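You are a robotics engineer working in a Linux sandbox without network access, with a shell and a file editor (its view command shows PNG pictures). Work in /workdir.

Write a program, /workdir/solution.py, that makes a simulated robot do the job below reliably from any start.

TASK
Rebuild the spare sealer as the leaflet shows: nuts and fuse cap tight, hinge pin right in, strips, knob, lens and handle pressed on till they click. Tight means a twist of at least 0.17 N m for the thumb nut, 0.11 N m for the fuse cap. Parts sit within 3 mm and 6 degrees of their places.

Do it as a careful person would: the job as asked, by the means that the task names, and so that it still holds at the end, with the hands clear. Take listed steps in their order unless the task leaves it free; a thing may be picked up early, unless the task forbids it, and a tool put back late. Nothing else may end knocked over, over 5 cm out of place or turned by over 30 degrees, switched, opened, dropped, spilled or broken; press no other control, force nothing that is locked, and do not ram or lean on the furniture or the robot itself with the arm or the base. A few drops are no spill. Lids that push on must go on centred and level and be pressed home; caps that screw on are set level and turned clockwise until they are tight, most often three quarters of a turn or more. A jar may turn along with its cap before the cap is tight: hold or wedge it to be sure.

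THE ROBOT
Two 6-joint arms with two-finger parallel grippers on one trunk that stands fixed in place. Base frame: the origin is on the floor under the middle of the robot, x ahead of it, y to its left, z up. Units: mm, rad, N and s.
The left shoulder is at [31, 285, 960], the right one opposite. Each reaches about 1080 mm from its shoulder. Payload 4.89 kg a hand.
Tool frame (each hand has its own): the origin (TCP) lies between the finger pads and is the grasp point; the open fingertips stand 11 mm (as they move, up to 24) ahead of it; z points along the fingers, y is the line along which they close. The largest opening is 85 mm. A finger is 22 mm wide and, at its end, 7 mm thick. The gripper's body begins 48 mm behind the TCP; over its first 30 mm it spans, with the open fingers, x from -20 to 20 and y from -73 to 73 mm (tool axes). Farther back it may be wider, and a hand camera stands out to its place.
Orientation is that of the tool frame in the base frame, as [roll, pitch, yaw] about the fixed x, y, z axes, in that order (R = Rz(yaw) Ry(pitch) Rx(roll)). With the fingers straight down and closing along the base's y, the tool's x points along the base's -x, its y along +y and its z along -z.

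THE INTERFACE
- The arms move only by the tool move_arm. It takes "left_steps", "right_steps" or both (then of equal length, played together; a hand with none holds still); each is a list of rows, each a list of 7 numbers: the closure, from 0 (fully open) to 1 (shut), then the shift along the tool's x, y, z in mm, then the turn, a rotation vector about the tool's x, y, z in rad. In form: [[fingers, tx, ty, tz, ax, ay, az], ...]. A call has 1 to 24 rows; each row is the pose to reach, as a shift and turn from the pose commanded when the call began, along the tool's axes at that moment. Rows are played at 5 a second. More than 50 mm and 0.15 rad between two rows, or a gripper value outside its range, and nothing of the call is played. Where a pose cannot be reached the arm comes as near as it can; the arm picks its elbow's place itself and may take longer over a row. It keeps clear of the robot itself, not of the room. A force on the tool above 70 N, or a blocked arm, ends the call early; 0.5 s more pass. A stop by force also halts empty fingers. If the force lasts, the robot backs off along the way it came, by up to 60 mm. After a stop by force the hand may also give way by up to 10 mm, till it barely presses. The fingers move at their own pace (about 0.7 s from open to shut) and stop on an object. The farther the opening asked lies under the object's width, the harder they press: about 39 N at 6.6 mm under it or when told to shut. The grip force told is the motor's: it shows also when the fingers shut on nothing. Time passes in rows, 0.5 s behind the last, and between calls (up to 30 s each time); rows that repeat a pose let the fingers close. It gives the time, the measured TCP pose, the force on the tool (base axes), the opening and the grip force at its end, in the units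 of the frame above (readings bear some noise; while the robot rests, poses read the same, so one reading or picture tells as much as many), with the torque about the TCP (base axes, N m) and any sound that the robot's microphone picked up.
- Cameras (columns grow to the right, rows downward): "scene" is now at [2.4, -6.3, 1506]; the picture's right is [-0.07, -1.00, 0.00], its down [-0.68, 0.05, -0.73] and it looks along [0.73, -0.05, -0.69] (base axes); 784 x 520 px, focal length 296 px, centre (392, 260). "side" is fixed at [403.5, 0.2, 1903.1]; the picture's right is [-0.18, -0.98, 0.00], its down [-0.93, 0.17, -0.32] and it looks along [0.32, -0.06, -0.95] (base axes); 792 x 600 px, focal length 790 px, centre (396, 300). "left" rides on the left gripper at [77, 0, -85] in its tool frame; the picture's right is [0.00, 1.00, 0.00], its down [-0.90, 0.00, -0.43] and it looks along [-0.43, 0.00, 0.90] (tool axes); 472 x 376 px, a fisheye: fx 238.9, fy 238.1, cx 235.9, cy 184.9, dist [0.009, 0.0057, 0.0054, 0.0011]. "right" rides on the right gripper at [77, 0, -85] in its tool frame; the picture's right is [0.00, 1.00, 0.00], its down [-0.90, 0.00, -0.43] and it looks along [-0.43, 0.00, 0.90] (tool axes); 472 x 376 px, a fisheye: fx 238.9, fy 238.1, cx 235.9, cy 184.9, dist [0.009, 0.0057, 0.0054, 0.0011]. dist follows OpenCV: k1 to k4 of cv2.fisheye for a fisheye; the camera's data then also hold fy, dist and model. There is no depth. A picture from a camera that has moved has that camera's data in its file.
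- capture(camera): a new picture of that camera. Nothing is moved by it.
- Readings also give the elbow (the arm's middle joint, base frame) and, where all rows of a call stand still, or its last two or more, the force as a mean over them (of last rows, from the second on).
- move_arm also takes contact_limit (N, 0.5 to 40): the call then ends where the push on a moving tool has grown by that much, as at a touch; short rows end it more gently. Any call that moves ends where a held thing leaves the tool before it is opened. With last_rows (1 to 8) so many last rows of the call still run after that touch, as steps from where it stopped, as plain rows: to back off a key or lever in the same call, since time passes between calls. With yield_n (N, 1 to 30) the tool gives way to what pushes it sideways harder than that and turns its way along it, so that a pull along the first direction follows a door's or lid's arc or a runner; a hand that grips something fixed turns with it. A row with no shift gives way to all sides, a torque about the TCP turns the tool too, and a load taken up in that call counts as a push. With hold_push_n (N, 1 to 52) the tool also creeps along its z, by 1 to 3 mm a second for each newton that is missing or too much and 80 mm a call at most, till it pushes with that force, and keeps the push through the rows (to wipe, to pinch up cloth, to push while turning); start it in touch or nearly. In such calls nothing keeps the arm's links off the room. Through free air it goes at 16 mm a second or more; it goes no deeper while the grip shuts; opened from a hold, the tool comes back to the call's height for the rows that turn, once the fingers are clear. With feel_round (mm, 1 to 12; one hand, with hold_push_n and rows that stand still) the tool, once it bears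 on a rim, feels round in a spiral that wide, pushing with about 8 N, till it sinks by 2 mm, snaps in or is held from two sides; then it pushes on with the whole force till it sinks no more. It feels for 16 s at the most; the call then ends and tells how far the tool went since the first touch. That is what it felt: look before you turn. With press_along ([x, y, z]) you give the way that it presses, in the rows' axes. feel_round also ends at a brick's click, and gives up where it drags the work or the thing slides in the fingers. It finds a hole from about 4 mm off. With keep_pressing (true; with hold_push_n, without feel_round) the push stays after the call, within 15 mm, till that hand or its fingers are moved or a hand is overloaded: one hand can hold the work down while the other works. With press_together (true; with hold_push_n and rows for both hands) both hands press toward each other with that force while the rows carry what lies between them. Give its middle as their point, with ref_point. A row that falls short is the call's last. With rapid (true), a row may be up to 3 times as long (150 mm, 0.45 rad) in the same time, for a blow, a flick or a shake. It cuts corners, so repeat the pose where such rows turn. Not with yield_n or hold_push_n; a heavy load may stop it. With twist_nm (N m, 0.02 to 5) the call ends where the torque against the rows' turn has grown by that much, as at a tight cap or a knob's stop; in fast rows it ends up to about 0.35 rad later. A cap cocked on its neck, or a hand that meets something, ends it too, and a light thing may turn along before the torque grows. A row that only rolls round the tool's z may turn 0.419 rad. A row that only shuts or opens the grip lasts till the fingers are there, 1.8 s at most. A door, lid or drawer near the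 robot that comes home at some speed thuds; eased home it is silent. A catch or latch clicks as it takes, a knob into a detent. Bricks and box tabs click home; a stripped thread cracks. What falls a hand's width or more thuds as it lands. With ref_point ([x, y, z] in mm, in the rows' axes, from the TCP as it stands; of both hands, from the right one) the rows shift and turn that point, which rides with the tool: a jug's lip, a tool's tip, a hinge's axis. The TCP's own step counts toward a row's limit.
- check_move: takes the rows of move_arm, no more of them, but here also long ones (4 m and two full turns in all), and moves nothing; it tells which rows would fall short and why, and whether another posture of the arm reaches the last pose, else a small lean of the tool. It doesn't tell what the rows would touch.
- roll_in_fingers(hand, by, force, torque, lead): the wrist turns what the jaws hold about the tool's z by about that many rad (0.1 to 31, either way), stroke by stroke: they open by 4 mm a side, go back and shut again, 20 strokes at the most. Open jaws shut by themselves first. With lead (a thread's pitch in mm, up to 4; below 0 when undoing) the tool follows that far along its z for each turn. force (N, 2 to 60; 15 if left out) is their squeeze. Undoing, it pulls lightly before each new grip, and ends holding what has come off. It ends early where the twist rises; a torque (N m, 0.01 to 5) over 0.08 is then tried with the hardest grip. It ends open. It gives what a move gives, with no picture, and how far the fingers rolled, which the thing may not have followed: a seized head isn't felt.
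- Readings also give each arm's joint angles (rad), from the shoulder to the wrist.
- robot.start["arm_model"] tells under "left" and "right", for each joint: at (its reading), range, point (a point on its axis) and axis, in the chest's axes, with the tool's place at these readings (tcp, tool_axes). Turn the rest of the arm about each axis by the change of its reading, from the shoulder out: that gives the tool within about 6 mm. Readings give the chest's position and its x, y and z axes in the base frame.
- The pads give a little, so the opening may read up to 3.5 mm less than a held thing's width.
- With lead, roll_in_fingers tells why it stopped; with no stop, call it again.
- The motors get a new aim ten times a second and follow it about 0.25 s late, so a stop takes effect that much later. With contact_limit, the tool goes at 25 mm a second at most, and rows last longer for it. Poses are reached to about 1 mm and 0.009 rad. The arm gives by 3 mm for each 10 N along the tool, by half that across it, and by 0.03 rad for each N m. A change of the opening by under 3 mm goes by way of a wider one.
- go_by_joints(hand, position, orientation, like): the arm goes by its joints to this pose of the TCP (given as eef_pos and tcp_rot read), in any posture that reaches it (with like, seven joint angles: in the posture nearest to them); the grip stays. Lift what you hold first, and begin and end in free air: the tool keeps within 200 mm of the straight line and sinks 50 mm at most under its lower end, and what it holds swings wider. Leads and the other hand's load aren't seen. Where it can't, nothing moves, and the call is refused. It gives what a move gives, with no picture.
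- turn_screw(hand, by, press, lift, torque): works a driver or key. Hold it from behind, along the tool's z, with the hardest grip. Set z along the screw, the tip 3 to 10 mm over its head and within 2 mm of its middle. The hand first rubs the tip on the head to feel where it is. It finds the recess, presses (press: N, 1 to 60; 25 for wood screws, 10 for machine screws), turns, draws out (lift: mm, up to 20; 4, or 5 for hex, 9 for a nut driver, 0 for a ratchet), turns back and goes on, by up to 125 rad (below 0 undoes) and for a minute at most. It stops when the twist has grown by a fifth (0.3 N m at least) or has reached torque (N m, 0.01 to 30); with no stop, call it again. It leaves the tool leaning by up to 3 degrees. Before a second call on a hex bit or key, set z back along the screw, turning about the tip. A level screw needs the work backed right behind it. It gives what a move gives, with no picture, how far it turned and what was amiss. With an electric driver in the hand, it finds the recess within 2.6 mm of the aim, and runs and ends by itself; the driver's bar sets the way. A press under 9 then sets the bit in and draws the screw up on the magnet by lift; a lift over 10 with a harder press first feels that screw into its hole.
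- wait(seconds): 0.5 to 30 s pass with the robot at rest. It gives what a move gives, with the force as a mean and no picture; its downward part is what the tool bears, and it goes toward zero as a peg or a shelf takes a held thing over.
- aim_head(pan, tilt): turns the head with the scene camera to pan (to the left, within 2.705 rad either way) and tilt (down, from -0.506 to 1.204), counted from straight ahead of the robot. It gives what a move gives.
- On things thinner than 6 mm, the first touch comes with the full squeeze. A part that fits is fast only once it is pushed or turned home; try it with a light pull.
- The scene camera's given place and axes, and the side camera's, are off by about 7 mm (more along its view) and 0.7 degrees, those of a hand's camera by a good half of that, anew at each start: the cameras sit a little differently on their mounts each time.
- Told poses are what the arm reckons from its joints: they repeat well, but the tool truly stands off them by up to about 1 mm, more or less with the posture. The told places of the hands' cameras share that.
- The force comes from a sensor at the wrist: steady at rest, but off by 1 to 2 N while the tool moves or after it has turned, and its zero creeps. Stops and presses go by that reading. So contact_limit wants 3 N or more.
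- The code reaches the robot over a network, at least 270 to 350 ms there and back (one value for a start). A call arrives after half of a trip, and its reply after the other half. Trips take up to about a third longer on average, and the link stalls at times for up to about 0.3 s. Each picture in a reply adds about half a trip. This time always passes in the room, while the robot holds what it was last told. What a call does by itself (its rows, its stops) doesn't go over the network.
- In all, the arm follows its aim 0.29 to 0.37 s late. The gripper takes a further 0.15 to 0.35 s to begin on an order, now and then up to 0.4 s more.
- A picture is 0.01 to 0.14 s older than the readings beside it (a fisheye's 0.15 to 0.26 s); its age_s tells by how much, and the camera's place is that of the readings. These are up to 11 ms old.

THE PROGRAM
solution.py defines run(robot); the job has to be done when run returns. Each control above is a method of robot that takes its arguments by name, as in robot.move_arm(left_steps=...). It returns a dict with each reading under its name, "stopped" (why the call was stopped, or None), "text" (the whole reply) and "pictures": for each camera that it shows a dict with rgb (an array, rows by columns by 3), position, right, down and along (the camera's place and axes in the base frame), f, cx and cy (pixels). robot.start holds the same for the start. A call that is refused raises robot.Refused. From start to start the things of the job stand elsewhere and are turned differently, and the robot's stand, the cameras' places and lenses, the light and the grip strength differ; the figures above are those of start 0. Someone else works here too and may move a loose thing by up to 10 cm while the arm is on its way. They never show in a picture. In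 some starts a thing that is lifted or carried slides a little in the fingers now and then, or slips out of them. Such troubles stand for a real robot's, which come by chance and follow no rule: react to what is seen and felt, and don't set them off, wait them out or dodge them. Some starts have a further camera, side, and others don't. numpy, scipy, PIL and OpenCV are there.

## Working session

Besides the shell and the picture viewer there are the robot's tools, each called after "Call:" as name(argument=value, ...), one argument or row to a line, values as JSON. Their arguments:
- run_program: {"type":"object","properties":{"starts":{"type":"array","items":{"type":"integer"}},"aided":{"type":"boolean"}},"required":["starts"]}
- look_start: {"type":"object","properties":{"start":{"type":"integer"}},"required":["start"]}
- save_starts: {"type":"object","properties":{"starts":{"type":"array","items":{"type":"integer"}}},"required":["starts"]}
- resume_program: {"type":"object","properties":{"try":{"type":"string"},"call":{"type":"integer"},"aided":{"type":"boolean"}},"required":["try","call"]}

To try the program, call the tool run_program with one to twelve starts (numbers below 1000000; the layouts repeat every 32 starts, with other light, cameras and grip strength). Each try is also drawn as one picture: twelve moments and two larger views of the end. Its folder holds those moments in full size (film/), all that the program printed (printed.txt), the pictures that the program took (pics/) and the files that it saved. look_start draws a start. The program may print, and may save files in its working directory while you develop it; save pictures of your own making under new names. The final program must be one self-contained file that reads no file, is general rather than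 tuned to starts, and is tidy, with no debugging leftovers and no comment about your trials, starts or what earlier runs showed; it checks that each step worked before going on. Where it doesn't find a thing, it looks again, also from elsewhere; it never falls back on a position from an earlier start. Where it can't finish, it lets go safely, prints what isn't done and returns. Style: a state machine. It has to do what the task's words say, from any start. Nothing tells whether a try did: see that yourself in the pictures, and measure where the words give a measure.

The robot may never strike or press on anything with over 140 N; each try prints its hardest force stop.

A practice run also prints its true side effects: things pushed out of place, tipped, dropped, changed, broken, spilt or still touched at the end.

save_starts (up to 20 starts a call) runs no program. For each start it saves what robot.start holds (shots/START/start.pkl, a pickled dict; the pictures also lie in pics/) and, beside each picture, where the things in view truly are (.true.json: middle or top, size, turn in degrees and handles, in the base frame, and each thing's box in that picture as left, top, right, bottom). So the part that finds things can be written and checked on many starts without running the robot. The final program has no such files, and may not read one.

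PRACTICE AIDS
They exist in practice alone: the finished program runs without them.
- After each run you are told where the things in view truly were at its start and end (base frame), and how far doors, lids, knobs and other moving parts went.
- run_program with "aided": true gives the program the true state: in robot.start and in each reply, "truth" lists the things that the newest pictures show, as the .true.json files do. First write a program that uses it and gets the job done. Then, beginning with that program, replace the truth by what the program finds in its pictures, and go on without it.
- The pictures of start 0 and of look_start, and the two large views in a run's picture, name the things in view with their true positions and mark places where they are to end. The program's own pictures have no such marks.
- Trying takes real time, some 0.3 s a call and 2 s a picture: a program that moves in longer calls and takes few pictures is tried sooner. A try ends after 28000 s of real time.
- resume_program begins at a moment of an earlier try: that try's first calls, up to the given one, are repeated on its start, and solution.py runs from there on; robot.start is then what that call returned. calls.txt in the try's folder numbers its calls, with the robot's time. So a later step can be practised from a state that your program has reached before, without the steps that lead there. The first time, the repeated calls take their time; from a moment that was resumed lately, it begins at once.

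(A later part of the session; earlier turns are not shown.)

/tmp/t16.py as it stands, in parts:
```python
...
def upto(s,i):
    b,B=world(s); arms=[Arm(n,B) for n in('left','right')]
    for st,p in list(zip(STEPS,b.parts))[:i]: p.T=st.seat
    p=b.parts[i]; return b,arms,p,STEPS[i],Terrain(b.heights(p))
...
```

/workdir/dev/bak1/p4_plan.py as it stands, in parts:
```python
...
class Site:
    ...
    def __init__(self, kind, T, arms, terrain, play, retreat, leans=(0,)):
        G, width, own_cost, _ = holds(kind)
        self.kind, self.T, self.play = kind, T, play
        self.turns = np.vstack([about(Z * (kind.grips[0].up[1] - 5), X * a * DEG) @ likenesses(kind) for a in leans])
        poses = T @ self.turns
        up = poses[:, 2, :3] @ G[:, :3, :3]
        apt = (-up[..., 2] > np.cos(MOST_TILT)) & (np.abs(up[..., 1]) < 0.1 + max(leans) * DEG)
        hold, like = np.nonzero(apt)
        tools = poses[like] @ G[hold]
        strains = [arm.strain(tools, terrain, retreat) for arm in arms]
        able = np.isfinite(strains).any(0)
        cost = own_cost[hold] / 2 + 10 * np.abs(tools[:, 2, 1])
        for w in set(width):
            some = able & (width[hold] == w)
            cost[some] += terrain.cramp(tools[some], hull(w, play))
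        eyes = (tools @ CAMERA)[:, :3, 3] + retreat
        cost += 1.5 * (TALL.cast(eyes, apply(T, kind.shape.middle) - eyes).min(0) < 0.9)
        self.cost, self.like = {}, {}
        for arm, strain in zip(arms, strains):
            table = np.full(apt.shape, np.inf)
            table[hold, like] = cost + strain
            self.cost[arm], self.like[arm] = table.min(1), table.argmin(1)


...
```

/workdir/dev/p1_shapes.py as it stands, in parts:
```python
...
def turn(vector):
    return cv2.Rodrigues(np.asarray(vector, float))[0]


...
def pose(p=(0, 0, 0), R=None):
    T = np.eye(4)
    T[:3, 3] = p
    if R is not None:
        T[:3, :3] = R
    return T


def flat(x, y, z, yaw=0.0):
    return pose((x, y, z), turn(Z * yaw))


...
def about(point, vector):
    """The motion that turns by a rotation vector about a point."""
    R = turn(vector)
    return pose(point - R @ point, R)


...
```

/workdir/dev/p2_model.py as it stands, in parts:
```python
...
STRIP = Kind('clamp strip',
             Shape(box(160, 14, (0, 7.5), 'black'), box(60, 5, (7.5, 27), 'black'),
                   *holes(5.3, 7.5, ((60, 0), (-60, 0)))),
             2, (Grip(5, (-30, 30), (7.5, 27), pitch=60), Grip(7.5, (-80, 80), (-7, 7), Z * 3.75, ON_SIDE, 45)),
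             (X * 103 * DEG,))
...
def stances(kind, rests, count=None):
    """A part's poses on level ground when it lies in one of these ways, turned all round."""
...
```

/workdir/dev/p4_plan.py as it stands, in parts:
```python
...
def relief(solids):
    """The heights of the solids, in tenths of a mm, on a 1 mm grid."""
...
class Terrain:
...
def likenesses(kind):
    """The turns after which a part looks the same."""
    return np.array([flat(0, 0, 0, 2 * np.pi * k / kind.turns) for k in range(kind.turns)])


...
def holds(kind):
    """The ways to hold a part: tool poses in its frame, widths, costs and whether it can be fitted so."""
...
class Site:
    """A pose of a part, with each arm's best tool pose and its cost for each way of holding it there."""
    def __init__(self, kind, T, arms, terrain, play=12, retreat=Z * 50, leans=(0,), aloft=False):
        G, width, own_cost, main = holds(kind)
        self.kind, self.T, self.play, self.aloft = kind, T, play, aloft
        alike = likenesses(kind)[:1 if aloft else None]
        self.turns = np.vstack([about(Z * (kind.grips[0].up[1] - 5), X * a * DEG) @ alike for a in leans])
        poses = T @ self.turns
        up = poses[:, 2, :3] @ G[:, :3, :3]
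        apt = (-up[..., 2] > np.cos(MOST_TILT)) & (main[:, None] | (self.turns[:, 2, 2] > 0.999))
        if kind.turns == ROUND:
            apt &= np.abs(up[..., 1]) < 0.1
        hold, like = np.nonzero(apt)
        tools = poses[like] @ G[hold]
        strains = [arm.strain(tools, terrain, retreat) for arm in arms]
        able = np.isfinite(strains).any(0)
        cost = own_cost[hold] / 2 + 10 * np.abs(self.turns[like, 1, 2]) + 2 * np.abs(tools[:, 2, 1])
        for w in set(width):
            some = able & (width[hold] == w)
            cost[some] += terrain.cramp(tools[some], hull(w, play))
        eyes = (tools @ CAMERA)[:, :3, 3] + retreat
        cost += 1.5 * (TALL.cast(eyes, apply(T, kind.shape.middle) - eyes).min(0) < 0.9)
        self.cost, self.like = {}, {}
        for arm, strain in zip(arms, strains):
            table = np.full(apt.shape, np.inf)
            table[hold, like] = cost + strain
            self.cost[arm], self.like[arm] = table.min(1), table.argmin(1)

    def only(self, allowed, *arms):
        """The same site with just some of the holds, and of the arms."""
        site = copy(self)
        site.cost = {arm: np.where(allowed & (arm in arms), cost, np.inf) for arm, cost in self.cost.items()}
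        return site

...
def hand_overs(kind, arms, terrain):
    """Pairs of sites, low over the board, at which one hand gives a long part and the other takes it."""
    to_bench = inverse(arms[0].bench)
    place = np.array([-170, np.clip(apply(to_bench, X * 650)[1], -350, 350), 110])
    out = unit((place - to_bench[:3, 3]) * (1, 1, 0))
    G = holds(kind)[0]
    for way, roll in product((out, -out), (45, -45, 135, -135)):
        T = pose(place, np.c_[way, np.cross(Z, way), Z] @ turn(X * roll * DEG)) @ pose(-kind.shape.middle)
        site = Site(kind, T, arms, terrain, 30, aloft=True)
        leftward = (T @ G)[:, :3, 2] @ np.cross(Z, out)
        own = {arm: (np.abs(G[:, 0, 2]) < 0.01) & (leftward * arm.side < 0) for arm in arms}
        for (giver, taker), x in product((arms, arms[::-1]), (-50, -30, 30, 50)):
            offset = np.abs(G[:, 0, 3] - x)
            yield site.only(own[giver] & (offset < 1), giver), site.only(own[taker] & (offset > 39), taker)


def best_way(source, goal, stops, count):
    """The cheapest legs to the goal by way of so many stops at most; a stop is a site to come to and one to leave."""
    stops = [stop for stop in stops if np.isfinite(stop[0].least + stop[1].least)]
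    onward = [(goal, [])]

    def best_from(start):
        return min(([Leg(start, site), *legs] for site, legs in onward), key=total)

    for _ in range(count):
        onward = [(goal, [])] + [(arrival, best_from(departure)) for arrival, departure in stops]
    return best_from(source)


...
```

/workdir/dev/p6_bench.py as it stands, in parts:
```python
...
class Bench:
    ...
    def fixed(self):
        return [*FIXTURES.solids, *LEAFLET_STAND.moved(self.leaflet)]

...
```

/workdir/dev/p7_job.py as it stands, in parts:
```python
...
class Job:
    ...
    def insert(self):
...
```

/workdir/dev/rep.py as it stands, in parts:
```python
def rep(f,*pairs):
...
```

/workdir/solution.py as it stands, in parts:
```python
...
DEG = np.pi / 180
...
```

```bash
cd /workdir; cat dev/p7_job.py
```

```text
# --------------------------------------------------------------------------
# The job
# --------------------------------------------------------------------------
# Camera places and the points looked at, for the left hand; the right one mirrors them.
NEAR_VIEWS = (((-90, 110, 300), (-50, 60, 50)), ((-95, 130, 175), (0, 110, 50)), ((-5, 205, 190), (0, 115, 50)),
              ((100, 130, 220), (55, 110, 30)), ((-10, 25, 185), (0, 120, 50)))
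WIDE_VIEWS = (((110, 30, 230), (100, 30, 0)), ((-130, 70, 260), (-130, 70, 0)), ((-320, 100, 240), (-220, 100, 0)),
              ((-270, 290, 240), (-190, 290, 0)), ((-180, 480, 270), (-140, 470, 0)), ((40, 470, 270), (40, 470, 0)),
              ((110, 290, 250), (90, 290, 0)))
TRIES = 7                                  # for each step


class State(Enum):
    FIND_SEALER = auto()
    CALIBRATE = auto()
    PLAN = auto()
    SEARCH = auto()
    PICK = auto()
    SET_DOWN = auto()
    INSERT = auto()
    PRESS = auto()
    SCREW = auto()
    CHECK = auto()
    RECOVER = auto()
    FINISH = auto()
    DONE = auto()


class Job:
    """Each state is a method that does its work and names the next state."""

    def __init__(self, robot):
        self.robot = robot
        self.hands, self.bench = [], None
        self.index = self.mishaps = 0
        self.leg, self.last_leg = None, False
        self.held = None                   # the carried part's pose in the tool frame

    @property
    def step(self):
        return STEPS[self.index]

    @property
    def part(self):
        return self.bench.parts[self.index]

    def run(self):
        state = State.FIND_SEALER
        while state is not State.DONE:
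            try:
                state = getattr(self, state.name.lower())()
            except (Mishap, self.robot.Refused) as trouble:
                print(f'{self.step.kind.name}: {trouble}')
                self.mishaps += 1
                state = State.RECOVER if self.mishaps < TRIES else State.FINISH

    # ----- Looking -----
    def park(self, hand):
        if not hand.parked:
            hand.travel(hand.resting(), self.bench.airspace())
            hand.parked = True

    def engage(self, hand):
        """Only one hand is over the bench at a time."""
        for other in self.hands:
            if other is not hand:
                self.park(other)
        return hand

    def views(self, hand, sights):
        airspace, views = self.bench.airspace(), []
        for eye, target in sights:
            tool, cost = hand.viewpoint(target, eye, airspace)
            if np.isfinite(cost):
                self.engage(hand).travel(tool, airspace, OPENING)
                views.append(hand.look())
        return views

    def find_sealer(self):
        start = self.robot.start
        ahead, tilt = start['head pan, tilt']
        fingers = Shape(*gripper(OPENING).moved(inverse(CAMERA))[:14])
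        pictures = {name: picture for name, picture in start['pictures'].items() if name != 'side'}
        for pan in ahead + np.array([0, 0.35, -0.35, 0.7, -0.7]):
            if pan != ahead:
                self.robot.aim_head(pan=float(pan), tilt=float(tilt))
                pictures.update(self.robot.capture(camera='scene')['pictures'])
            guess = flat(0, 0, BENCH_HEIGHT, pan) @ flat(860, 0, 0)
            views = [View(p, inverse(guess) @ camera_pose(p), None if name == 'scene' else fingers)
                     for name, p in pictures.items()]
            atlas = Atlas(views, (-600, 400), (-700, 700), 10, farthest=2000)
            trials = atlas.propose(LANDMARKS, [flat(0, 0, 0, a * DEG) for a in range(-90, 90, 6)], 2)
            fits = [match(LANDMARKS, T, views, (20, 20, 0, 0, 0, 0.1), COARSE, farthest=2000) for T in trials]
            sealer = max(fits, key=lambda m: m.support, default=None)
            if sealer and sealer.support > 0.12:
                break
        else:
            print('The sealer was not found.')
            return State.FINISH
        for view in views:
            view.C = inverse(sealer.T) @ view.C
            error = match(LANDMARKS, np.eye(4), [view], (5, 5, 5, 0.012, 0.012, 0.012), COARSE,
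                          centre=view.C[:3, 3], farthest=2000)
            view.C = inverse(error.T) @ view.C
        fits = [match(LEAFLET, flat(140, y, 0), views, (80, 80, 0, 0, 0, 0.3), (25, 18, 12, *COARSE), TALL,
                      farthest=2000) for y in (-60, 60)]
        self.bench = Bench(max(fits, key=lambda m: m.support).T)
        self.hands = [Hand(self.robot, name, guess @ sealer.T) for name in ('left', 'right')]
        return State.CALIBRATE

    def calibrate(self):
        overview = []
        for hand in self.hands:
            near = self.views(hand, np.multiply(NEAR_VIEWS, (1, hand.side, 1)))
            hand.bench = hand.bench @ match(LANDMARKS, np.eye(4), near[:1], (12, 12, 0, 0, 0, 0.04), (12, *COARSE)).T
            if hand.calibrate(near, (8, 8, 3, 0.02), COARSE) < 0.35:
                print(f'The {hand.name} camera does not show the sealer.')
                return State.FINISH
            wide = self.views(hand, np.multiply(WIDE_VIEWS, (1, hand.side, 1)))
            overview += near[::3] + wide
            self.bench.fit_leaflet(overview)
        self.bench.survey(overview)
        return State.PLAN

    def search(self):
        views = [view for hand in self.hands for view in self.views(hand, np.multiply(WIDE_VIEWS, (1, hand.side, 1)))]
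        self.bench.survey(views)
        if self.part.T is None:
            raise Mishap('not found')
        return State.PLAN

    # ----- Fetching -----
    def plan(self):
        part = self.part
        if part.T is None:
            return State.SEARCH
        stances = [T for T in upright_stances(part.kind) if T[2, 3] < 5]
        self.leg, self.last_leg = plan(self.step, part.T, self.hands, self.bench.terrain(part),
                                       stances[::max(1, len(stances) // 8)])
        if self.leg is None:
            raise Mishap('no way to take it was found')
        return State.PICK

    def pick(self):
        part, leg, hand = self.part, self.leg, self.engage(self.leg.hand)
        opening = leg.width + leg.source.play
        above = shifted(part.T @ leg.turn_at_source @ leg.hold, Z * 30)
        airspace = self.bench.airspace()
        wide = max(opening, 60)
        above = shifted(above, Z * max(airspace.rise(above[None], hull(wide, 0))[0], 0))
        hand.travel(above, airspace, wide)
        found = self.bench.confirm(part, hand.look())
        if found is None:
            part.T = None
            raise Mishap('it is no longer where it was')
        part.T, moved = found, apart(found, part.T)
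        if moved[0] > 3 or moved[1] * part.kind.shape.radius > 4:
            return State.PLAN
        tool = part.T @ leg.turn_at_source @ leg.hold
        hand.move(shifted(tool, Z * (above[2, 3] - tool[2, 3])), opening=opening)
        if hand.move(tool, 4, contact_limit=5):
            if hand.actual[2, 3] - tool[2, 3] > 3.5:
                raise Mishap('the fingers met something on the way down')
            hand.shift(Z * 0.3)
        hand.jaws(0)
        if not self.holding():
            raise Mishap('the fingers did not get it')
        self.held = gripped(inverse(hand.actual) @ part.T @ leg.turn_at_source)
        return State.INSERT if self.last_leg else State.SET_DOWN

    def holding(self):
        return max(self.leg.width - 4, 1.5) < self.leg.hand.gap < self.leg.width + 4

    def check_grip(self):
        if not self.holding():
            raise Mishap('it slipped out of the fingers')

    def carry(self, T):
        """Bring the held part to a pose."""
        load = apply(self.held, skin(self.part.kind.shape, 12))
        self.leg.hand.travel(T @ inverse(self.held), self.bench.airspace(self.part), load=load)
        self.check_grip()

    def let_go(self, T):
        """Open the fingers, leaving the part at T, and lift them clear."""
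        hand = self.leg.hand
        hand.jaws(self.leg.width + RELEASE)
        self.part.T, self.held = T, None
        self.lift(hand)

    def lift(self, hand):
        hand.shift(Z * max(self.bench.terrain().rise(hand.T[None], hull(60, 0))[0], 0))

    def set_down(self):
        hand, T = self.leg.hand, self.leg.goal.T @ self.leg.turn_at_goal
        self.carry(shifted(T, Z * 12))
        if not hand.shift(-Z * 20, 2, contact_limit=3):
            raise Mishap('it did not meet the table')
        self.let_go(self.leg.goal.T)
        return State.PLAN

    # ----- Fitting -----
    def seat_in(self, view, in_front):
        """Where a view shows the step's seat."""
        step = self.step
        base = next((p for p in self.bench.parts if p.kind is step.base), None)
        screens = Shape(*self.bench.screens(step.seat[:3, 3], 150, self.part).solids, *in_front)
        sealer = match(SEALER, np.eye(4), [view], (1, 1, 0.4, 0, 0, 0.003), FINE, screens, step.seat[:3, 3], farthest=260)
        if base is None:
            return sealer.T @ step.seat
        planned = STEPS[self.bench.parts.index(base)].seat
        found = match(base.kind.shape, sealer.T @ base.T, [view], (1, 1, 0, 0, 0, 0.01), COARSE[1:], screens)
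        return found.T @ inverse(planned) @ step.seat

    def see_held(self, view):
        """Measure how the part lies in the fingers; it may have slid between the pads."""
        hand, shape = self.leg.hand, self.part.kind.shape
        T, across = view.tool @ self.held, view.tool[:3, 1]
        pads = apply(view.tool, Z * (tip_ahead(hand.gap) - 5))
        sight = unit(pads - view.C[:3, 3])
        axes = np.c_[np.cross(across, sight), across, sight]
        firm = match(shape, T, [view], (0.7, 0.4, 0.2, 0.004, 0.01, 0.004), FINE, None, pads, axes)
        trials = [match(shape, shifted(T, a * axes[:, 0]), [view], (4, 0.4, 1, 0.004, 0.05, 0.004), (15, *COARSE),
                        None, pads, axes) for a in (0, 6, -6)]
        slid = max(trials, key=lambda m: m.support)
        corners = shape.edges[0]
        moved = norm(view.project(apply(slid.T, corners)) - view.project(apply(T, corners))).mean()
        found = slid if moved > 2.5 and slid.support > 1.2 * firm.support + 0.05 else firm
        self.held = inverse(view.tool) @ found.T

    def line_up(self, heights):
        """Bring the held part in line with its seat, by sight. Gives the seat as seen."""
        hand, step = self.leg.hand, self.step
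        for height in heights:
            view = hand.look()
            self.see_held(view)
            seat = self.seat_in(view, step.kind.shape.moved(hand.T @ self.held))
            hand.move(seat @ flat(0, 0, step.entry + height) @ self.leg.turn_at_goal @ inverse(self.held), 4)
            self.check_grip()
        return seat

    def height_over(self, seat):
        return (inverse(seat) @ self.leg.hand.actual @ self.held)[2, 3]

    def insert(self):
        hand, step = self.leg.hand, self.step
        way = -step.seat[:3, 2]
        self.carry(step.seat @ flat(0, 0, step.entry + 10) @ self.leg.turn_at_goal)
        seat = self.line_up((6, 4))
        hand.heard = ''
        rest = step.short + step.thread
        for radius in (3, 3, 4, 0):
            hand.shift(way * (self.height_over(seat) - (step.short or -4)), 2, contact_limit=4)
            self.check_grip()
            before = self.height_over(seat)
            if before < rest + 1.5 or 'snap' in hand.heard or not radius:
                break
            hand.feel(way, radius)
            if not rest + 1.5 < self.height_over(seat) < before - 1:
                break
        self.check_grip()
        if step.fix is Fix.CLICK:
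            for force in (10, 30):
                hand.shift(way * (3 + GIVE * force), 2, contact_limit=force)
                if 'snap' in hand.heard:
                    break
            else:
                raise Mishap('it did not click')
        elif self.height_over(seat) > rest + 3:
            raise Mishap('it did not go in')
        self.let_go(step.seat)
        return {Fix.SCREW: State.SCREW, Fix.PUSH: State.PRESS}.get(step.fix, State.CHECK)

    def press(self):
        step, part = self.step, self.part
        way = -step.seat[:3, 2]
        hand, tool = pressing_pose(step, self.leg.hand, self.hands, self.bench.terrain(part))
        self.engage(hand).travel(shifted(tool, -way * (step.short + 9)), self.bench.airspace(), 0)
        hand.move(shifted(tool, way * 7), 2, contact_limit=12)
        left = (tool - hand.actual)[:3, 3] @ way
        hand.shift(-way * 6)
        self.lift(hand)
        self.leg.hand = hand
        if left > 2:
            raise Mishap('it could not be pressed home')
        return State.CHECK

    def screw(self):
        """Turn in strokes until the pads slip on the part with more than the twist asked for."""
        step, part = self.step, self.part
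        hand, arc = screwing_arc(step, self.leg.hand, self.hands, self.bench.terrain(part))
        width = step.kind.grips[0].width
        self.engage(hand).travel(shifted(arc[0], Z * 35), self.bench.airspace(), 50)
        self.leg.hand = hand
        seat = self.seat_in(hand.look(), part.solids)
        arc = seat @ inverse(step.seat) @ arc
        sweep = (len(arc) - 1) * ARC_STEP
        stroke = [shifted(T, Z * step.pitch * (sweep - k * ARC_STEP) / (2 * np.pi)) for k, T in enumerate(arc)]
        hand.jaws(width + 7)
        hand.move(stroke[0], 5, contact_limit=6)
        squeeze = 4.5
        for _ in range(int(1.3 * 2 * np.pi * step.thread / step.pitch / sweep) + 5):
            hand.jaws(width - squeeze)
            if hand.reading('grasp_force') < 3 or hand.gap > width + 3:
                raise Mishap('it is not on its thread')
            hand.follow(stroke[2::2], rapid=True)
            twist = hand.reading('wrist_torque')[2]
            hand.jaws(width + 7)
            twist -= hand.reading('wrist_torque')[2]
            if twist > step.torque + 0.08:
                break
            hand.follow(stroke[-4::-3] + stroke[:1], rapid=True)
            if twist > 0.06:
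                squeeze, stroke = squeeze + 1.8, stroke[:11]
        else:
            raise Mishap('it does not get tight')
        self.lift(hand)
        return State.CHECK

    def check(self):
        hand, part, step = self.leg.hand, self.part, self.step
        hand.jaws(70)
        view = hand.look()
        seat = self.seat_in(view, part.solids)
        screens = self.bench.screens(part.centre, part.kind.shape.radius, part)
        found = match(part.kind.shape, seat, [view], (1.5, 1.5, 1.5, 0.01, 0.02, 0.02), COARSE, screens)
        print('CHECK', step.kind.name, xyzr(inverse(seat) @ found.T), found.support, found.seen)
        part.fitted, self.mishaps = True, 0
        if self.index == len(STEPS) - 1:
            return State.FINISH
        self.index += 1
        return State.PLAN

    # ----- Trouble, and the end -----
    def recover(self):
        if self.leg:
            hand = self.leg.hand
            hand.jaws(hand.gap + 6)
            self.lift(hand)
        if self.index == len(STEPS) - 1:
            return State.FINISH
        self.index, self.mishaps = self.index + 1, 0
        return State.PLAN

    def finish(self):
        for hand in self.hands:
            hand.jaws(hand.gap + 4)
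            self.park(hand)
        print('Not done:', [p.kind.name for p in self.bench.parts if not p.fitted])
        return State.DONE


def run(robot):
    Job(robot).run()
```

```bash
cd /workdir; cat dev/e_debug.py dev/build.py dev/rep.py dev/lg.py dev/sm.py dev/ov.py dev/lib.py dev/e_exp.py; cat /tmp/t18.py /tmp/t15.py /tmp/t10.py /tmp/t16.py /tmp/t6.py
```

```text
import sys,pickle,time,traceback,os
np.set_printoptions(precision=2,suppress=True,linewidth=200)
def xyzr(T): return np.r_[T[:3,3],turn_vector(T[:3,:3])/DEG]
class Spy:
    def __init__(s,r): s.r=r; s.start=r.start; s.Refused=r.Refused; s.n=0; s.job=None; s.t=0
    def truth(s,o):
        j=s.job
        if 'truth' in o and j.hands and j.leg:
            tt=o['truth']; tt=tt['things'] if isinstance(tt,dict) else tt
            return [apply(inverse(j.leg.hand.bench),np.array(t['centre'],float)).round(1).tolist() for t in tt if t['name']==j.step.kind.name]
        return ''
    def move_arm(s,**k):
        s.n+=1; o=s.r.move_arm(**k); n='left' if 'left_steps' in k else 'right'; rows=k.pop(n+'_steps'); s.t=o['time']
        h=[h for h in s.job.hands if h.name==n][0]
        extra={a[-12:]:b for a,b in o.items() if not a.startswith(('left_','right_','chest','head')) and a not in('time','stopped','text','pictures','truth') and 'joints allow' not in a and 'stopped in' not in a}
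        opt=' '.join(f'{a[:5]}{b}' for a,b in k.items() if a not in('press_along','rapid'))
        key=''.join(c for c in (o['stopped'] or '').split('):')[-1] if not c.isdigit())
        if key and key not in s.__dict__: s.__dict__[key]=1; print('STOP',o['stopped'])
        for w in ('click','crack','sound'):
            if w in o['text'] and w not in s.__dict__: s.__dict__[w]=1; print('TEXT',o['text'][max(o['text'].index(w)-80,0):][:200].replace('\n',' | '))
        print(f"   #{s.n} t{o['time']:.0f} {n[0]}{len(rows)} {opt} >",apply(inverse(h.bench),np.array(o[n+'_eef_pos'])).round(1),'F',*o[n+'_force'],'M',*o[n+'_wrist_torque'],'g',o[n+'_finger_gap'],o[n+'_grasp_force'],(o['stopped'] or '').replace('stopped in ','').replace(f' ({n} hand)','')[:48],extra or '','REACH' if 'out of reach' in o['text'] else '')
        return o
    def capture(s,**k):
        s.n+=1; o=s.r.capture(**k); print(f'   #{s.n} capture',k['camera'],s.truth(o)); return o
    def __getattr__(s,a):
        s.n+=1; return getattr(s.r,a)
def _wrap(cls,name,before=None,after=None):
    f=getattr(cls,name)
    def g(self,*a,**k):
        c=before(self,*a,**k) if before else None
        r=f(self,*a,**k)
        if after: after(self,c,r,*a,**k)
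        return r
    setattr(cls,name,g)
def _save(j,n):
    j.robot.state=n
    print(f'== {n} {j.index} {j.step.kind.name} t{j.robot.t} call{j.robot.n} cpu{time.process_time():.0f}')
    if n in('plan','recover','finish') and j.bench:
        os.makedirs('st',exist_ok=True)
        pickle.dump(dict(index=j.index,parts=[(p.T,p.fitted) for p in j.bench.parts],L=j.bench.leaflet,clutter=cv2.imencode('.png',j.bench.clutter.astype(np.uint16))[1],hands=[(h.name,h.bench,h.mount,h.tint,h.parked) for h in j.hands]),open(f'st/{j.robot.n}.pkl','wb'))
for _s in State:
    if hasattr(Job,_s.name.lower()): _wrap(Job,_s.name.lower(),lambda j,n=_s.name.lower():_save(j,n))
_wrap(Job,'plan',None,lambda j,c,r:j.leg and j.part.T is not None and print('PLAN',j.leg.hand.name,round(j.leg.cost,1),'last',j.last_leg,'play',j.leg.source.play,'hold',j.leg.hold[:3,3],'pitch',round(np.arctan2(-j.leg.hold[0,2],-j.leg.hold[2,2])/DEG),'part',xyzr(j.part.T)))
_wrap(Job,'see_held',lambda j,*a,**k:j.held,lambda j,c,r,*a,**k:print('HELD',j.held[:3,3]-c[:3,3],xyzr(j.held@inverse(c))[3:]))
_wrap(Job,'seat_in',None,lambda j,c,r,*a:print('SEAT',r[:3,3]-j.step.seat[:3,3],xyzr(r@inverse(j.step.seat))[5].round(2)))
_wrap(Job,'height_over',None,lambda j,c,r,seat:print('OVER',xyzr(inverse(seat@j.leg.turn_at_goal)@j.leg.hand.actual@j.held)))
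_wrap(Hand,'calibrate',None,lambda h,c,r,*a:print('CAL',xyzr(h.bench),xyzr(h.mount),r))
_wrap(Bench,'seek',None,lambda b,c,r,p,*a:print('SEEK',p.kind.name,None if p.T is None else xyzr(p.T),np.sort([m.support for m in b.fits])[::-1][:3]))
def _look(h,aim,v):
    print('      aim miss',(v.tool-h.T)[:3,3],xyzr(v.tool@inverse(h.T))[3:]) if _spy.job.leg else None
_wrap(Hand,'look',lambda h:h.aim,_look)
_wrap(View,'__init__',None,lambda v,c,r,p,*a,**k:setattr(v,'pic',p))
def _keep(h,c,v):
    j=_spy.job; os.makedirs('vw',exist_ok=True); p={a:b for a,b in v.pic.items() if a!='rgb'}; p['png']=cv2.imencode('.png',np.asarray(v.pic['rgb'],np.uint8))[1]; v.n=_spy.n
    pickle.dump(dict(p=p,hand=h.name,B=h.bench,M=h.mount,gap=h.gap,tint=h.tint,T=h.T,held=j.held,index=j.index,state=_spy.state,parts=[(q.T,q.fitted) for q in j.bench.parts]),open(f'vw/{_spy.n}.pkl','wb'))
_wrap(Hand,'look',None,_keep)
_match=match
def match(shape,T,views,*a,**k):
    m=_match(shape,T,views,*a,**k)
    if len(views)==1 and _spy.job.leg and shape is not SEALER:
        v=views[0]; im=cv2.resize(v.rgb[...,::-1],None,fx=2,fy=2,interpolation=cv2.INTER_CUBIC)
        for q in v.project(apply(m.T,shape.outline(apply(inverse(m.T),v.C[:3,3]))[0]))*2+.5:
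            if np.abs(q).max()<3000: cv2.circle(im,tuple(np.round(q*16).astype(int)),10,(255,0,255),-1,cv2.LINE_AA,4)
        os.makedirs('ov',exist_ok=True); cv2.imwrite(f'ov/{_spy.n}.jpg',im); print(f'      match {m.support:.2f} seen {m.seen:.2f}',m.T[:3,3]-T[:3,3],xyzr(m.T@inverse(T))[3:])
    return m
RESUME=None
def run(robot):
    global _spy
    out=sys.stdout; sys.stdout=open('log.txt','w',buffering=1)
    _spy=Spy(robot); j=_spy.job=Job(_spy)
    if RESUME:
        d=pickle.load(open(RESUME,'rb')); j.index=d['index']; j.bench=Bench(d['L']); j.bench.clutter=cv2.imdecode(d['clutter'],-1).astype(np.int16)
        for p,(T,f) in zip(j.bench.parts,d['parts']): p.T,p.fitted=T,f
        for n,B,M,ti,pk in d['hands']:
            h=Hand(_spy,n,B); h.mount,h.tint,h.parked=M,ti,pk; j.hands.append(h)
        j.find_sealer=lambda:State.PLAN
    try: j.run()
    except Exception: traceback.print_exc(file=sys.stdout); raise
    finally: sys.stdout=out
import glob,sys
def source(): return '\n\n'.join(open(f).read().rstrip('\n')+'\n' for f in sorted(glob.glob('/workdir/dev/p[0-9]_*.py')))
if __name__=='__main__':
    s=source()
    for f in sys.argv[1:]: s=s+'\n\n'+open(f).read() if f.endswith('.py') else s.replace('RESUME=None',f"RESUME='/workdir/runs/{f}.pkl'")
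    open('/workdir/solution.py','w').write(s); compile(s,'solution.py','exec'); print(len(s.split('\n')),'lines')
def rep(f,*pairs):
    f='/workdir/dev/'+f; s=open(f).read()
    for a,b in zip(pairs[::2],pairs[1::2]):
        if isinstance(a,tuple):
            assert s.count(a[0])==1,(s.count(a[0]),a[0]); i=s.index(a[0]); j=s.index(a[1],i+1) if a[1] else len(s); s=s[:i]+b+s[j:]
        else:
            assert s.count(a)==1,(s.count(a),a); s=s.replace(a,b)
    open(f,'w').write(s)
"""lg.py RUN FROM_REGEX N [SKIP_REGEX]"""
import sys,re,glob
run,pat,n=sys.argv[1:4]; skip=sys.argv[4] if len(sys.argv)>4 else r'aim miss|      match'
for f in sorted(glob.glob(f'/workdir/runs/{run}/log.txt')):
    L=open(f).read().split('\n'); i=next((i for i,l in enumerate(L) if re.search(pat,l)),None)
    if i is None: continue
    k=int(n); L=[l for l in (L[i:] if k>0 else L[:i+1]) if not re.search(skip,l)]
    print('--',f.split('/')[-2])
    for l in (L[:k] if k>0 else L[k:]): print(re.sub(r' +',' ',re.sub(r"(, )?'[ (a-z]*hand\)': .*",'',l)).replace('the force on the tool changed by as much','TOUCH').replace('[ ','[').strip()[:170])
"""one line a leg"""
import sys,re,glob
for f in sorted(glob.glob(f'/workdir/runs/{sys.argv[1]}/log.txt')):
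    print('--',f.split('/')[-2]); out=[]
    for l in open(f):
        l=re.sub(r' +',' ',l.strip()).replace('[ ','[').replace(' ]',']')
        num=lambda s:[float(x) for x in re.findall(r'-?\d+\.?\d*',s)]
        if l.startswith('== plan'): out.append(' '.join(l.split()[2:-2])[:30].replace('spare sealer ',''))
        elif not out: continue
        elif l.startswith('PLAN'): n=num(l); out[-1]+=f" {l[5]}{n[0]:.0f} z{n[4]:.0f}@{n[5]:.0f}"+(' leg' if 'False' in l else '')
        elif l.startswith('HELD'):
            n=num(l)
            if max(map(abs,n))>0.9: out[-1]+=f' H({n[0]:.1f},{n[2]:.1f},{n[4]:.0f}d)'
        elif l.startswith('OVER'):
            t=f' o{num(l)[2]:.1f}'
            if not out[-1].endswith(t): out[-1]+=t
        elif l.startswith('#'):
            out[-1]+=' feel'*('feel_' in l)+' SLIP'*('left the tool' in l)+''.join(' '+x for x in re.findall(r"heard': '([^']*)",l))
        elif l.startswith('CHECK'): n=num(l); out[-1]+=f' C({n[0]:.1f},{n[1]:.1f},{n[2]:.1f}){n[6]:.2f}'
        elif l.startswith('== search'): out[-1]+=' search'
        elif re.match(r'[a-zN][a-z ]+:|Traceback|.*Error',l): out[-1]+=' !'+l.split(':',1)[-1][:45]
    pat=sys.argv[2] if len(sys.argv)>2 else ''
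    print('\n'.join(o for o in out if re.search(pat,o)))
"""ov.py RUN MODE items; item = [run:]call or [run:]state.index[.k]"""
import sys,cv2,glob,re,numpy as np
from sheet import sheet
def calls(r,state,index):
    out=[];cur=None
    for l in open(r+'/log.txt'):
        if l.startswith('=='): cur=l.split()[1:3]
        elif ' capture ' in l and cur==[state,str(index)]: out.append(int(l.split()[0][1:]))
    return out
if __name__=='__main__':
  run,mode,*ns=sys.argv[1:]
  ims=[]
  for n in ns:
    r=run
    if ':' in n: r,n=n.split(':'); r=r if 'start' in r else run[:9]+r
    r=glob.glob(f'/workdir/runs/{r}')[0]
    if '.' in n: a=n.split('.'); n=calls(r,a[0],a[1])[int(a[2]) if len(a)>2 else 0]
    f=glob.glob(f'{r}/ov/{n}.jpg')
    if f: im=cv2.imread(f[0])
    else:
        import pickle; im=cv2.resize(cv2.imdecode(pickle.load(open(f'{r}/vw/{n}.pkl','rb'))['p']['png'],1)[...,::-1],None,fx=2,fy=2,interpolation=cv2.INTER_CUBIC)
    ims.append({'c':im[290:600,317:627],'m':cv2.resize(im[150:710,192:752],(390,390),interpolation=cv2.INTER_AREA),'f':cv2.resize(im,(520,414),interpolation=cv2.INTER_AREA)}[mode])
  cv2.imwrite('/workdir/v/a.png',sheet(ims,min(len(ims),{'c':5,'m':4,'f':3}[mode]),1,ns))
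import os
os.environ['OPENBLAS_NUM_THREADS']='1'
import glob,pickle,json,time,sys
for _f in sorted(glob.glob('/workdir/dev/p[0-9]_*.py')): exec(compile(open(_f).read(),_f,'exec'))
from sheet import sheet
np.set_printoptions(precision=2,suppress=True,linewidth=170)
def draw(v,items,centre=None,r=None,size=400,text=''):
    """items: list of (shape,T)"""
    uv=np.vstack([v.project(apply(T,sh.outline(apply(inverse(T),v.C[:3,3]))[0])) for sh,T in items])
    if centre is None: c=(uv.max(0)+uv.min(0))/2; r=r or np.ptp(uv,axis=0).max()/2+10
    elif len(centre)==2: c=np.array(centre,float)
    else: c=v.project(np.array(centre,float))
    k=size/2/r; A=np.array([[k,0,size/2-k*c[0]],[0,k,size/2-k*c[1]]])
    im=cv2.warpAffine(v.rgb[...,::-1].copy(),A,(size,size),flags=cv2.INTER_CUBIC)
    for q in (uv-c)*k+size/2:
        if np.abs(q).max()<3000: cv2.circle(im,tuple(np.round(q*16).astype(int)),10,(255,0,255),-1,cv2.LINE_AA,4)
    cv2.putText(im,text,(3,12),0,0.42,(0,255,255),1)
    return im
def xyzr(T): return np.r_[T[:3,3],turn_vector(T[:3,:3])/DEG]
def true_things(s):
    return list({(t['name'],tuple(t['centre'])):t for f in glob.glob(f'/workdir/shots/{s%32}/pics/*.true.json') for t in json.load(open(f))['things']}.values())
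def survey(s):
    run,cal=pickle.load(open('/workdir/dev/cal.pkl','rb'))[s]
    d=pickle.load(open(run+'/survey.pkl','rb')); vs=[]; ti={}
    for p in d['data']:
        if p['rep']==0:
            B,M=cal[p['hand']]
            v=View(p,inverse(B)@camera_pose(p)@M,Shape(*gripper(85).moved(inverse(CAMERA@M))[:14]),ti.get(p['hand'])); ti.setdefault(p['hand'],v.tint); v.i=p['i']; v.hand=p['hand']; vs.append(v)
    B=cal['right'][0]
    return vs,B,inverse(B)@d['S']@d['L']
def vw(run,n):
    d=pickle.load(open(glob.glob(f'/workdir/runs/{run}/vw/{n}.pkl')[0],'rb')); d['p']['rgb']=cv2.imdecode(d['p']['png'],1)
    return mkview(d['p'],d['B'],d['M'],d['gap'],d['tint']),d
def load_pic(run,n):
    f=glob.glob(f'{run}/pics/{n:03d}_[lr]*.png')[0]; p=json.load(open(f[:-4]+'.json')); p['rgb']=cv2.imread(f)[...,::-1].copy(); return p,('left' if 'left' in f.split('/')[-1] else 'right')
def mkview(p,B,M,gap,tint): return View(p,inverse(B)@camera_pose(p)@M,Shape(*gripper(min(gap,85)).moved(inverse(CAMERA@M))[:14]),tint)
def run_views(run,lo=0,hi=10**6,state=None):
    out=[]
    for n in sorted(int(f.split('/')[-1][:-4]) for f in glob.glob(f'/workdir/runs/{run}/vw/*.pkl')):
        if lo<=n<=hi and (state is None or pickle.load(open(glob.glob(f'/workdir/runs/{run}/vw/{n}.pkl')[0],'rb'))['state']==state):
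            v,d=vw(run,n); v.n=n; v.d=d; out.append(v)
    return out
def run_bench(run,n=None):
    ns=sorted(int(f.split('/')[-1][:-4]) for f in glob.glob(f'/workdir/runs/{run}/st/*.pkl')); n=ns[0] if n is None else max(k for k in ns if k<=n)
    d=pickle.load(open(glob.glob(f'/workdir/runs/{run}/st/{n}.pkl')[0],'rb')); b=Bench(d['L']); b.clutter=cv2.imdecode(d['clutter'],-1).astype(np.int16)
    for p,(T,f) in zip(b.parts,d['parts']): p.T,p.fitted=T,f
    return b,d
def run_survey(run):
    b,d=run_bench(run); H={h[0]:h for h in d['hands']}; vs=run_views(run,0,60,'calibrate')
    for v in vs: h=H[v.d['hand']]; v.C=inverse(h[1])@v.told@h[2]
    return b,vs
def run(robot):
    global _spy
    out=sys.stdout; sys.stdout=open('log.txt','w',buffering=1)
    _spy=Spy(robot); j=_spy.job=Job(_spy); _spy.state='exp'
    n=int(os.getcwd().split('start')[-1].split('_')[0])
    Ts,L,B=pickle.load(open('/workdir/dev/worlds.pkl','rb'))[n%32]
    B=flat(863.3,round((B[1,3]+10)/50)*50-10,740)
    b=j.bench=Bench(L)
    for p,T in zip(b.parts,Ts): p.T=T
    j.hands=[Hand(_spy,k,B) for k in('left','right')]; Lh,R=j.hands
    def tr(h,name):
        o=robot.capture(camera=h.name); tt=o['truth']; tt=tt['things'] if isinstance(tt,dict) else tt
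        r=[(apply(inverse(B),np.array(t['centre'],float)),t['yaw'],t['tilt']) for t in tt if t['name']==name]; print('TRUE',name,r); return r
    def tool(tip,yaw=0,pitch=0,gap=0,roll=0):
        Rm=turn(Z*yaw*DEG)@turn(Y*pitch*DEG)@turn(X*roll*DEG)@DOWN; return pose(np.array(tip,float)-tip_ahead(gap)*Rm[:,2],Rm)
    try: experiment(n,j,b,Lh,R,tr,tool)
    except Exception: traceback.print_exc(file=sys.stdout)
    finally: sys.stdout=out
import sys; sys.path.insert(0,'/tmp')
from t16 import *
rng=np.random.default_rng(int(sys.argv[1]))
for i in map(int,sys.argv[2:]):
  for rest in STEPS[i].kind.rests or (np.zeros(3),):
    print(STEPS[i].kind.name.split()[-1],(rest/DEG).round()[:2],end=' '); t0=time.time()
    for s in rng.choice([0,5,7,11,12,13,21,22,24,25,26],6):
        b,arms,p,st,ter=upto(s,i); k=p.kind; pts=skin(k.shape,4); p.T=flat(0,-300*(-1)**(i==17),0) if p.T is None else p.T
        for _ in range(5000):
            c=p.centre+(st.seat[:3,3]-p.centre)*rng.uniform()+rng.normal(0,40,3); T=flat(c[0],c[1],0,rng.uniform(0,7))@stances(k,[rest])[0]
            h=ter.heights[cells(apply(T,pts))]/10
            if np.ptp(h)<7 and apply(T,pts)[:,0].min()>-265: break
        T=shifted(T,Z*h.max()); txt=full(st,T,arms,ter)[0]
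        print(txt+(f'({s},{c[0]:.0f},{c[1]:.0f})' if txt.endswith(('NONE','!!')) else ''),end='  ',flush=True)
    print(round((time.time()-t0)/6))
import sys; sys.path.insert(0,'/tmp')
from t10 import *
def desc(legs):
    if not np.isfinite(total(legs)): return 'NONE'
    return '>'.join(f"{l.hand.name[0]}{l.cost:.0f}"+('' if l.width==l.source.kind.grips[0].width else f'w{l.width}')+('' if l.source.play in(12,30) else f'p{l.source.play}')+'^'*l.goal.aloft for l in legs)
def full(st,T,arms,ter):
    legs=plan(st,T,arms,ter); txt=desc(legs)
    if txt=='NONE' or legs[0].source.least>5.5 or legs[0].source.play<7:
        d=dragging(st,T,arms,ter)
        txt+='|drag'+('NONE!!' if d is None else d[0].name[0]+str(d[2][:2].round().astype(int))+desc(plan(st,shifted(T,d[2]),arms,ter)))
    return txt,legs
if __name__=='__main__':
  for s in map(int,sys.argv[1:]):
    b,B=world(s); arms=[Arm(n,B) for n in('left','right')]; t0=time.time(); print(s,int(B[1,3]),end=' ')
    for st,p in zip(STEPS,b.parts):
        if p.T is not None:
            ter=Terrain(b.heights(p)); txt,legs=full(st,p.T,arms,ter)
            if total(legs)>7 or 'drag' in txt: print(p.kind.name.split()[-1]+':'+txt,end=' ')
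            if st.fix is Fix.SCREW:
                n=len(screwing_arc(st,legs[-1].hand,arms,ter)[1])
                if n<14: print('arc',n,end=' ')
            if st.fix is Fix.PUSH: pressing_pose(st,None,arms,ter)
        p.T=st.seat
    print(round(time.time()-t0),flush=True)
import sys; sys.path.insert(0,'/workdir/dev')
from lib import *
co=pickle.load(open('/workdir/dev/coarse.pkl','rb'))
def world(s):
    if os.path.exists(f'/tmp/b{s}.pkl') and s!=9:
        Ts,L,cl,B=pickle.load(open(f'/tmp/b{s}.pkl','rb')); b=Bench(L); b.clutter=cl
        for p,T in zip(b.parts,Ts): p.T=T
        return b,B
    S,L=co[s]; tt=true_things(s)
    B={9:flat(745,-476.5,740,-45*DEG),13:flat(723.7,497.8,740,45*DEG)}.get(s,flat(863.3,round((S[1,3]+10)/50)*50-10,740))
    b=Bench(L if abs(L[2,3])<100 else inverse(B)@L); b.clutter=pickle.load(open('/tmp/b12.pkl','rb'))[2]
    for p in b.parts:
        t=next((t for t in tt if t['name']==p.kind.name),None)
        if t is None: continue
        tt.remove(t); c=apply(inverse(B),np.array(t['centre'],float)); yaw=[v for k,v in t.items() if 'turn' in k or 'yaw' in k][0]*DEG-yaw_of(B)
        T=flat(0,0,0,yaw+(np.pi/2 if p.kind in(TIMER,PIN) else 0))
        if p.kind is PIN: T=T@flat(0,0,0,np.pi)@pose(R=turn(Y*86*DEG))
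        p.T=shifted(T,c-apply(T,p.kind.shape.middle))
    return b,B
if __name__=='__main__':
  for s in map(int,sys.argv[1:]):
    b,B=world(s); arms=[Arm(n,B) for n in('right','left')]; t0=time.time(); print(s,int(B[1,3]),end=' ')
    for st,p in zip(STEPS,b.parts):
        if p.T is not None:
            ter=Terrain(b.heights(p)); txt=''; show=False
            for _ in range(3):
                sts=[T for T in upright_stances(p.kind) if T[2,3]<5]
                leg,last=plan(st,p.T,arms,ter,sts[::max(1,len(sts)//8)])
                if leg is None: txt+='NONE'; show=True; break
                txt+=f"{leg.hand.name[0]}{leg.cost:.0f}@{np.arccos(np.clip(-(p.T@leg.turn_at_source@leg.hold)[2,2],-1,1))/DEG:.0f}"+('' if leg.source.play==12 else f'p{leg.source.play}')
                show|=leg.cost>3.5 or not last
                if last: break
                p.T=leg.goal.T
            if show: print(p.kind.name.split()[-1]+':'+txt,end=' ')
        p.T=st.seat
    print(round(time.time()-t0))
import sys; sys.path.insert(0,'/tmp')
from t15 import *
def upto(s,i):
    b,B=world(s); arms=[Arm(n,B) for n in('left','right')]
    for st,p in list(zip(STEPS,b.parts))[:i]: p.T=st.seat
    p=b.parts[i]; return b,arms,p,STEPS[i],Terrain(b.heights(p))
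def why(tools,pts,ter,arms,ret=Z*50):
    cr=np.isfinite(ter.cramp(tools,pts))
    for a in arms:
        roll,sp,links=a.posture(tools); sp=np.minimum(sp,a.posture(pose(ret)@tools)[1]); lk=(links[...,2]-72>ter.far[cells(links)]/10).all(1); ro=np.abs(roll)<ROLL_LIMIT
        print('  ',a.name,len(tools),'room',cr.sum(),'+roll',(cr&ro).sum(),'+links',(cr&ro&lk).sum(),'best spare',sp[cr&ro].max(initial=-999).round(),sp[cr&ro&lk].max(initial=-999).round())
if __name__=='__main__':
  print(np.unique(holds(ELEMENT)[1],return_counts=True))
  for s,i in((8,3),(26,3),(21,0),(26,0),(31,1),(21,7)):
    b,arms,p,st,ter=upto(s,i); k=p.kind; print(s,k.name,xyzr(p.T),Site(k,p.T,arms,ter,4).least,Site(k,shifted(st.seat,Z*st.short),arms,ter,4,Z*20).least)
    if i==7: why(np.vstack([st.seat@L@holds(k)[0][holds(k)[3]] for L in likenesses(k)]),hull(5,4),ter,arms,Z*17)
    else: why(fingertips_on(p.centre+Z*7),hull(0,0),ter,arms)
    if i==3: print([round(Site(k,T,arms,ter).only(holds(k)[3],*arms).least,1) for T in free_spots(k,[np.zeros(3)],ter,arms,p.T[:3,3])])
import sys; sys.path.insert(0,'/workdir/dev')
from lib import *
old=Bench.seek
def seek(self,part,atlas,st):
    old(self,part,atlas,st); k=part.kind
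    tr=[apply(inverse(B),np.array(t['centre'],float)) for t in tt if t['name']==k.name]
    if not tr and part.T is not None: tr=[part.centre]
    er=lambda m:min([norm(apply(m.T,k.shape.middle)-t) for t in tr] or [99])
    g=[m for m in self.fits if er(m)<10]; b=[m for m in self.fits if er(m)>=10]
    store.append((s,k.name,[(m.T,m.support,er(m)<10) for m in self.fits],tr))
    g=max(g,key=lambda m:m.support,default=None); b=max([m.support for m in b] or [0])
    ok=g and part.T is g.T
    print(f"{k.name.split()[-1]}:{g.support*100 if g else 0:.0f}/{b*100:.0f}"+('' if ok else '!!')+(f'e{er(g):.0f}' if g and er(g)>3 else ''),end=' ')
Bench.seek=seek; store=[]
for s in map(int,sys.argv[1:]):
    vs,B,L=survey(s); t0=time.time(); tt=true_things(s)
    b=Bench(L); b.fit_leaflet(vs); print(s,end=' ')
    b.survey([v for v in vs if v.i in(0,3) or v.i>4])
    print(round(time.time()-t0))
    pickle.dump(([p.T for p in b.parts],b.leaflet,b.clutter,B),open(f'/tmp/b{s}.pkl','wb'))
pickle.dump(store,open(f'/tmp/fits{sys.argv[1]}.pkl','wb'))
```

View /workdir/start0/pics/000_side.png

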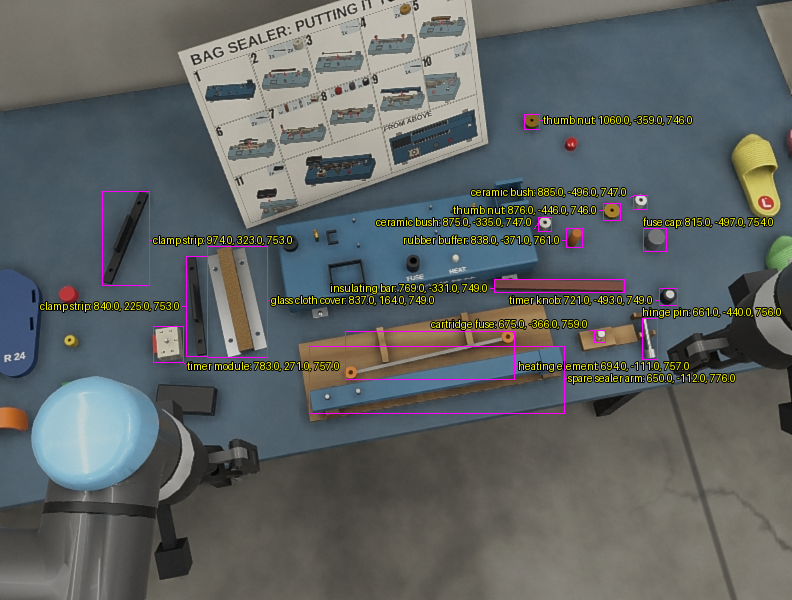

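```bash
cd /workdir/dev; cat > /tmp/r1.py <<'EOF'
import sys; sys.path.insert(0,'/workdir/dev')
from rep import rep
rep('p4_plan.py',
"        alike = likenesses(kind)[:1 if aloft else None]\n        self.turns = np.vstack([about(Z * (kind.grips[0].up[1] - 5), X * a * DEG) @ alike for a in leans])",
"        self.turns = np.vstack([about(Z * (kind.grips[0].up[1] - 5), X * a * DEG) @ likenesses(kind) for a in leans])",
("    G = holds(kind)[0]\n    for way, roll in","def best_way"),
'''    for way, roll in product((out, -out)[:3 - kind.turns], (45, -45, 135, -135)):
        T = pose(place, np.c_[way, np.cross(Z, way), Z] @ turn(X * roll * DEG)) @ pose(-kind.shape.middle)
        site = Site(kind, T, arms, terrain, 30, aloft=True)
        own, along = {}, {}
        for arm in arms:
            tools = T @ site.turns[site.like[arm]] @ holds(kind)[0]
            own[arm] = (np.abs(tools[:, :3, 2] @ out) < 0.01) & (tools[:, :3, 2] @ np.cross(out, Z) * arm.side > 0)
            along[arm] = (tools[:, :3, 3] - T[:3, 3]) @ out
        for (giver, taker), x in product((arms, arms[::-1]), (-50, -30, 30, 50)):
            yield (site.only(own[giver] & (np.abs(along[giver] - x) < 1), giver),
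                   site.only(own[taker] & (np.abs(along[taker] - x) > 39), taker))


''')
EOF
python3 /tmp/r1.py; cat > /tmp/t19.py <<'EOF'
import sys; sys.path.insert(0,'/tmp')
from t16 import *
for s,i in((0,7),(0,17),(0,15),(22,7),(11,7)):
    b,arms,p,st,ter=upto(s,i); k=p.kind
    print(s,k.name,np.unique(holds(k)[1],return_counts=True))
    print('  ',[(round(a.least,1),round(c.least,1)) for a,c in hand_overs(k,arms,ter) if np.isfinite(a.least+c.least)][:20])
    for r in k.rests: print('  src',[round(Site(k,flat(-120,y,0,a)@stances(k,[r])[0],arms,Terrain(relief(b.fixed())),leans=range(-24,25,8) if k is STRIP else (0,)).least,1) for y in(-400,400) for a in (0,1,2,3)])
EOF
python3 /tmp/t19.py 2>&1 | sed 's/np.float64//g' | cut -c1-420
```

```text
0 clamp strip (array([5. , 7.5]), array([ 829, 2756]))
   [((4.6), (3.2)), ((4.4), (3.3)), ((4.4), (3.3)), ((4.6), (3.2)), ((4.1), (4.1)), ((4.1), (4.1)), ((4.1), (4.1)), ((4.1), (4.1)), ((4.6), (3.2)), ((4.4), (3.3)), ((4.4), (3.3)), ((4.6), (3.2))]
  src [(2.6), (2.7), (2.7), (2.6), (2.6), (2.7), (2.7), (2.6)]
0 handle (array([21, 40]), array([2264, 3768]))
   [((4.1), (3.2)), ((4.1), (3.2)), ((3.4), (4.0)), ((3.4), (4.0)), ((3.4), (4.0)), ((3.4), (4.0)), ((4.1), (3.2)), ((4.1), (3.2)), ((4.1), (4.0)), ((4.1), (4.0)), ((4.1), (4.0)), ((4.1), (4.0)), ((4.1), (4.0)), ((4.1), (4.0)), ((4.1), (4.0)), ((4.1), (4.0))]
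  src [(0.8), (0.9), (0.9), (0.8), (0.8), (0.9), (0.9), (0.8)]
  src [(0.9), (1.0), (0.9), (0.9), (0.9), (0.9), (0.9), (0.9)]
0 spare sealer arm (array([18, 30]), array([ 636, 2730]))
   [((5.1), (3.5)), ((5.1), (3.5)), ((5.7), (3.2)), ((4.1), (4.5)), ((4.1), (4.5)), ((4.7), (4.2)), ((4.1), (4.5)), ((4.1), (4.5)), ((4.7), (4.2)), ((5.1), (3.5)), ((5.1), (3.5)), ((5.7), (3.2)), ((4.7), (4.2)), ((4.1), (4.5)), ((4.1), (4.5)), ((5.7), (3.2)), ((5.1), (3.5)), ((5.1), (3.5)), ((5.7), (3.2)), ((5.1), (3.5))]
  src [(1.1), (1.2), (1.2), (1.1), (1.1), (1.2), (1.2), (1.1)]
  src [(1.1), (1.2), (1.2), (1.1), (1.1), (1.2), (1.2), (1.1)]
22 clamp strip (array([5. , 7.5]), array([ 829, 2756]))
   [((4.6), (3.2)), ((4.4), (3.3)), ((4.4), (3.3)), ((4.6), (3.2)), ((4.1), (4.1)), ((4.1), (4.1)), ((4.1), (4.1)), ((4.1), (4.1)), ((4.6), (3.2)), ((4.4), (3.3)), ((4.4), (3.3)), ((4.6), (3.2))]
  src [(2.6), (2.7), (2.7), (2.6), (2.6), (2.6), (2.7), (2.6)]
11 clamp strip (array([5. , 7.5]), array([ 829, 2756]))
   [((4.6), (3.2)), ((4.4), (3.4)), ((4.4), (3.3)), ((4.6), (3.2)), ((4.1), (4.1)), ((4.1), (4.1)), ((4.1), (4.1)), ((4.6), (3.2)), ((4.4), (3.3))]
  src [(3.6), (3.7), (2.6), (2.6), (2.6), (2.6), (2.7), (2.6)]
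```

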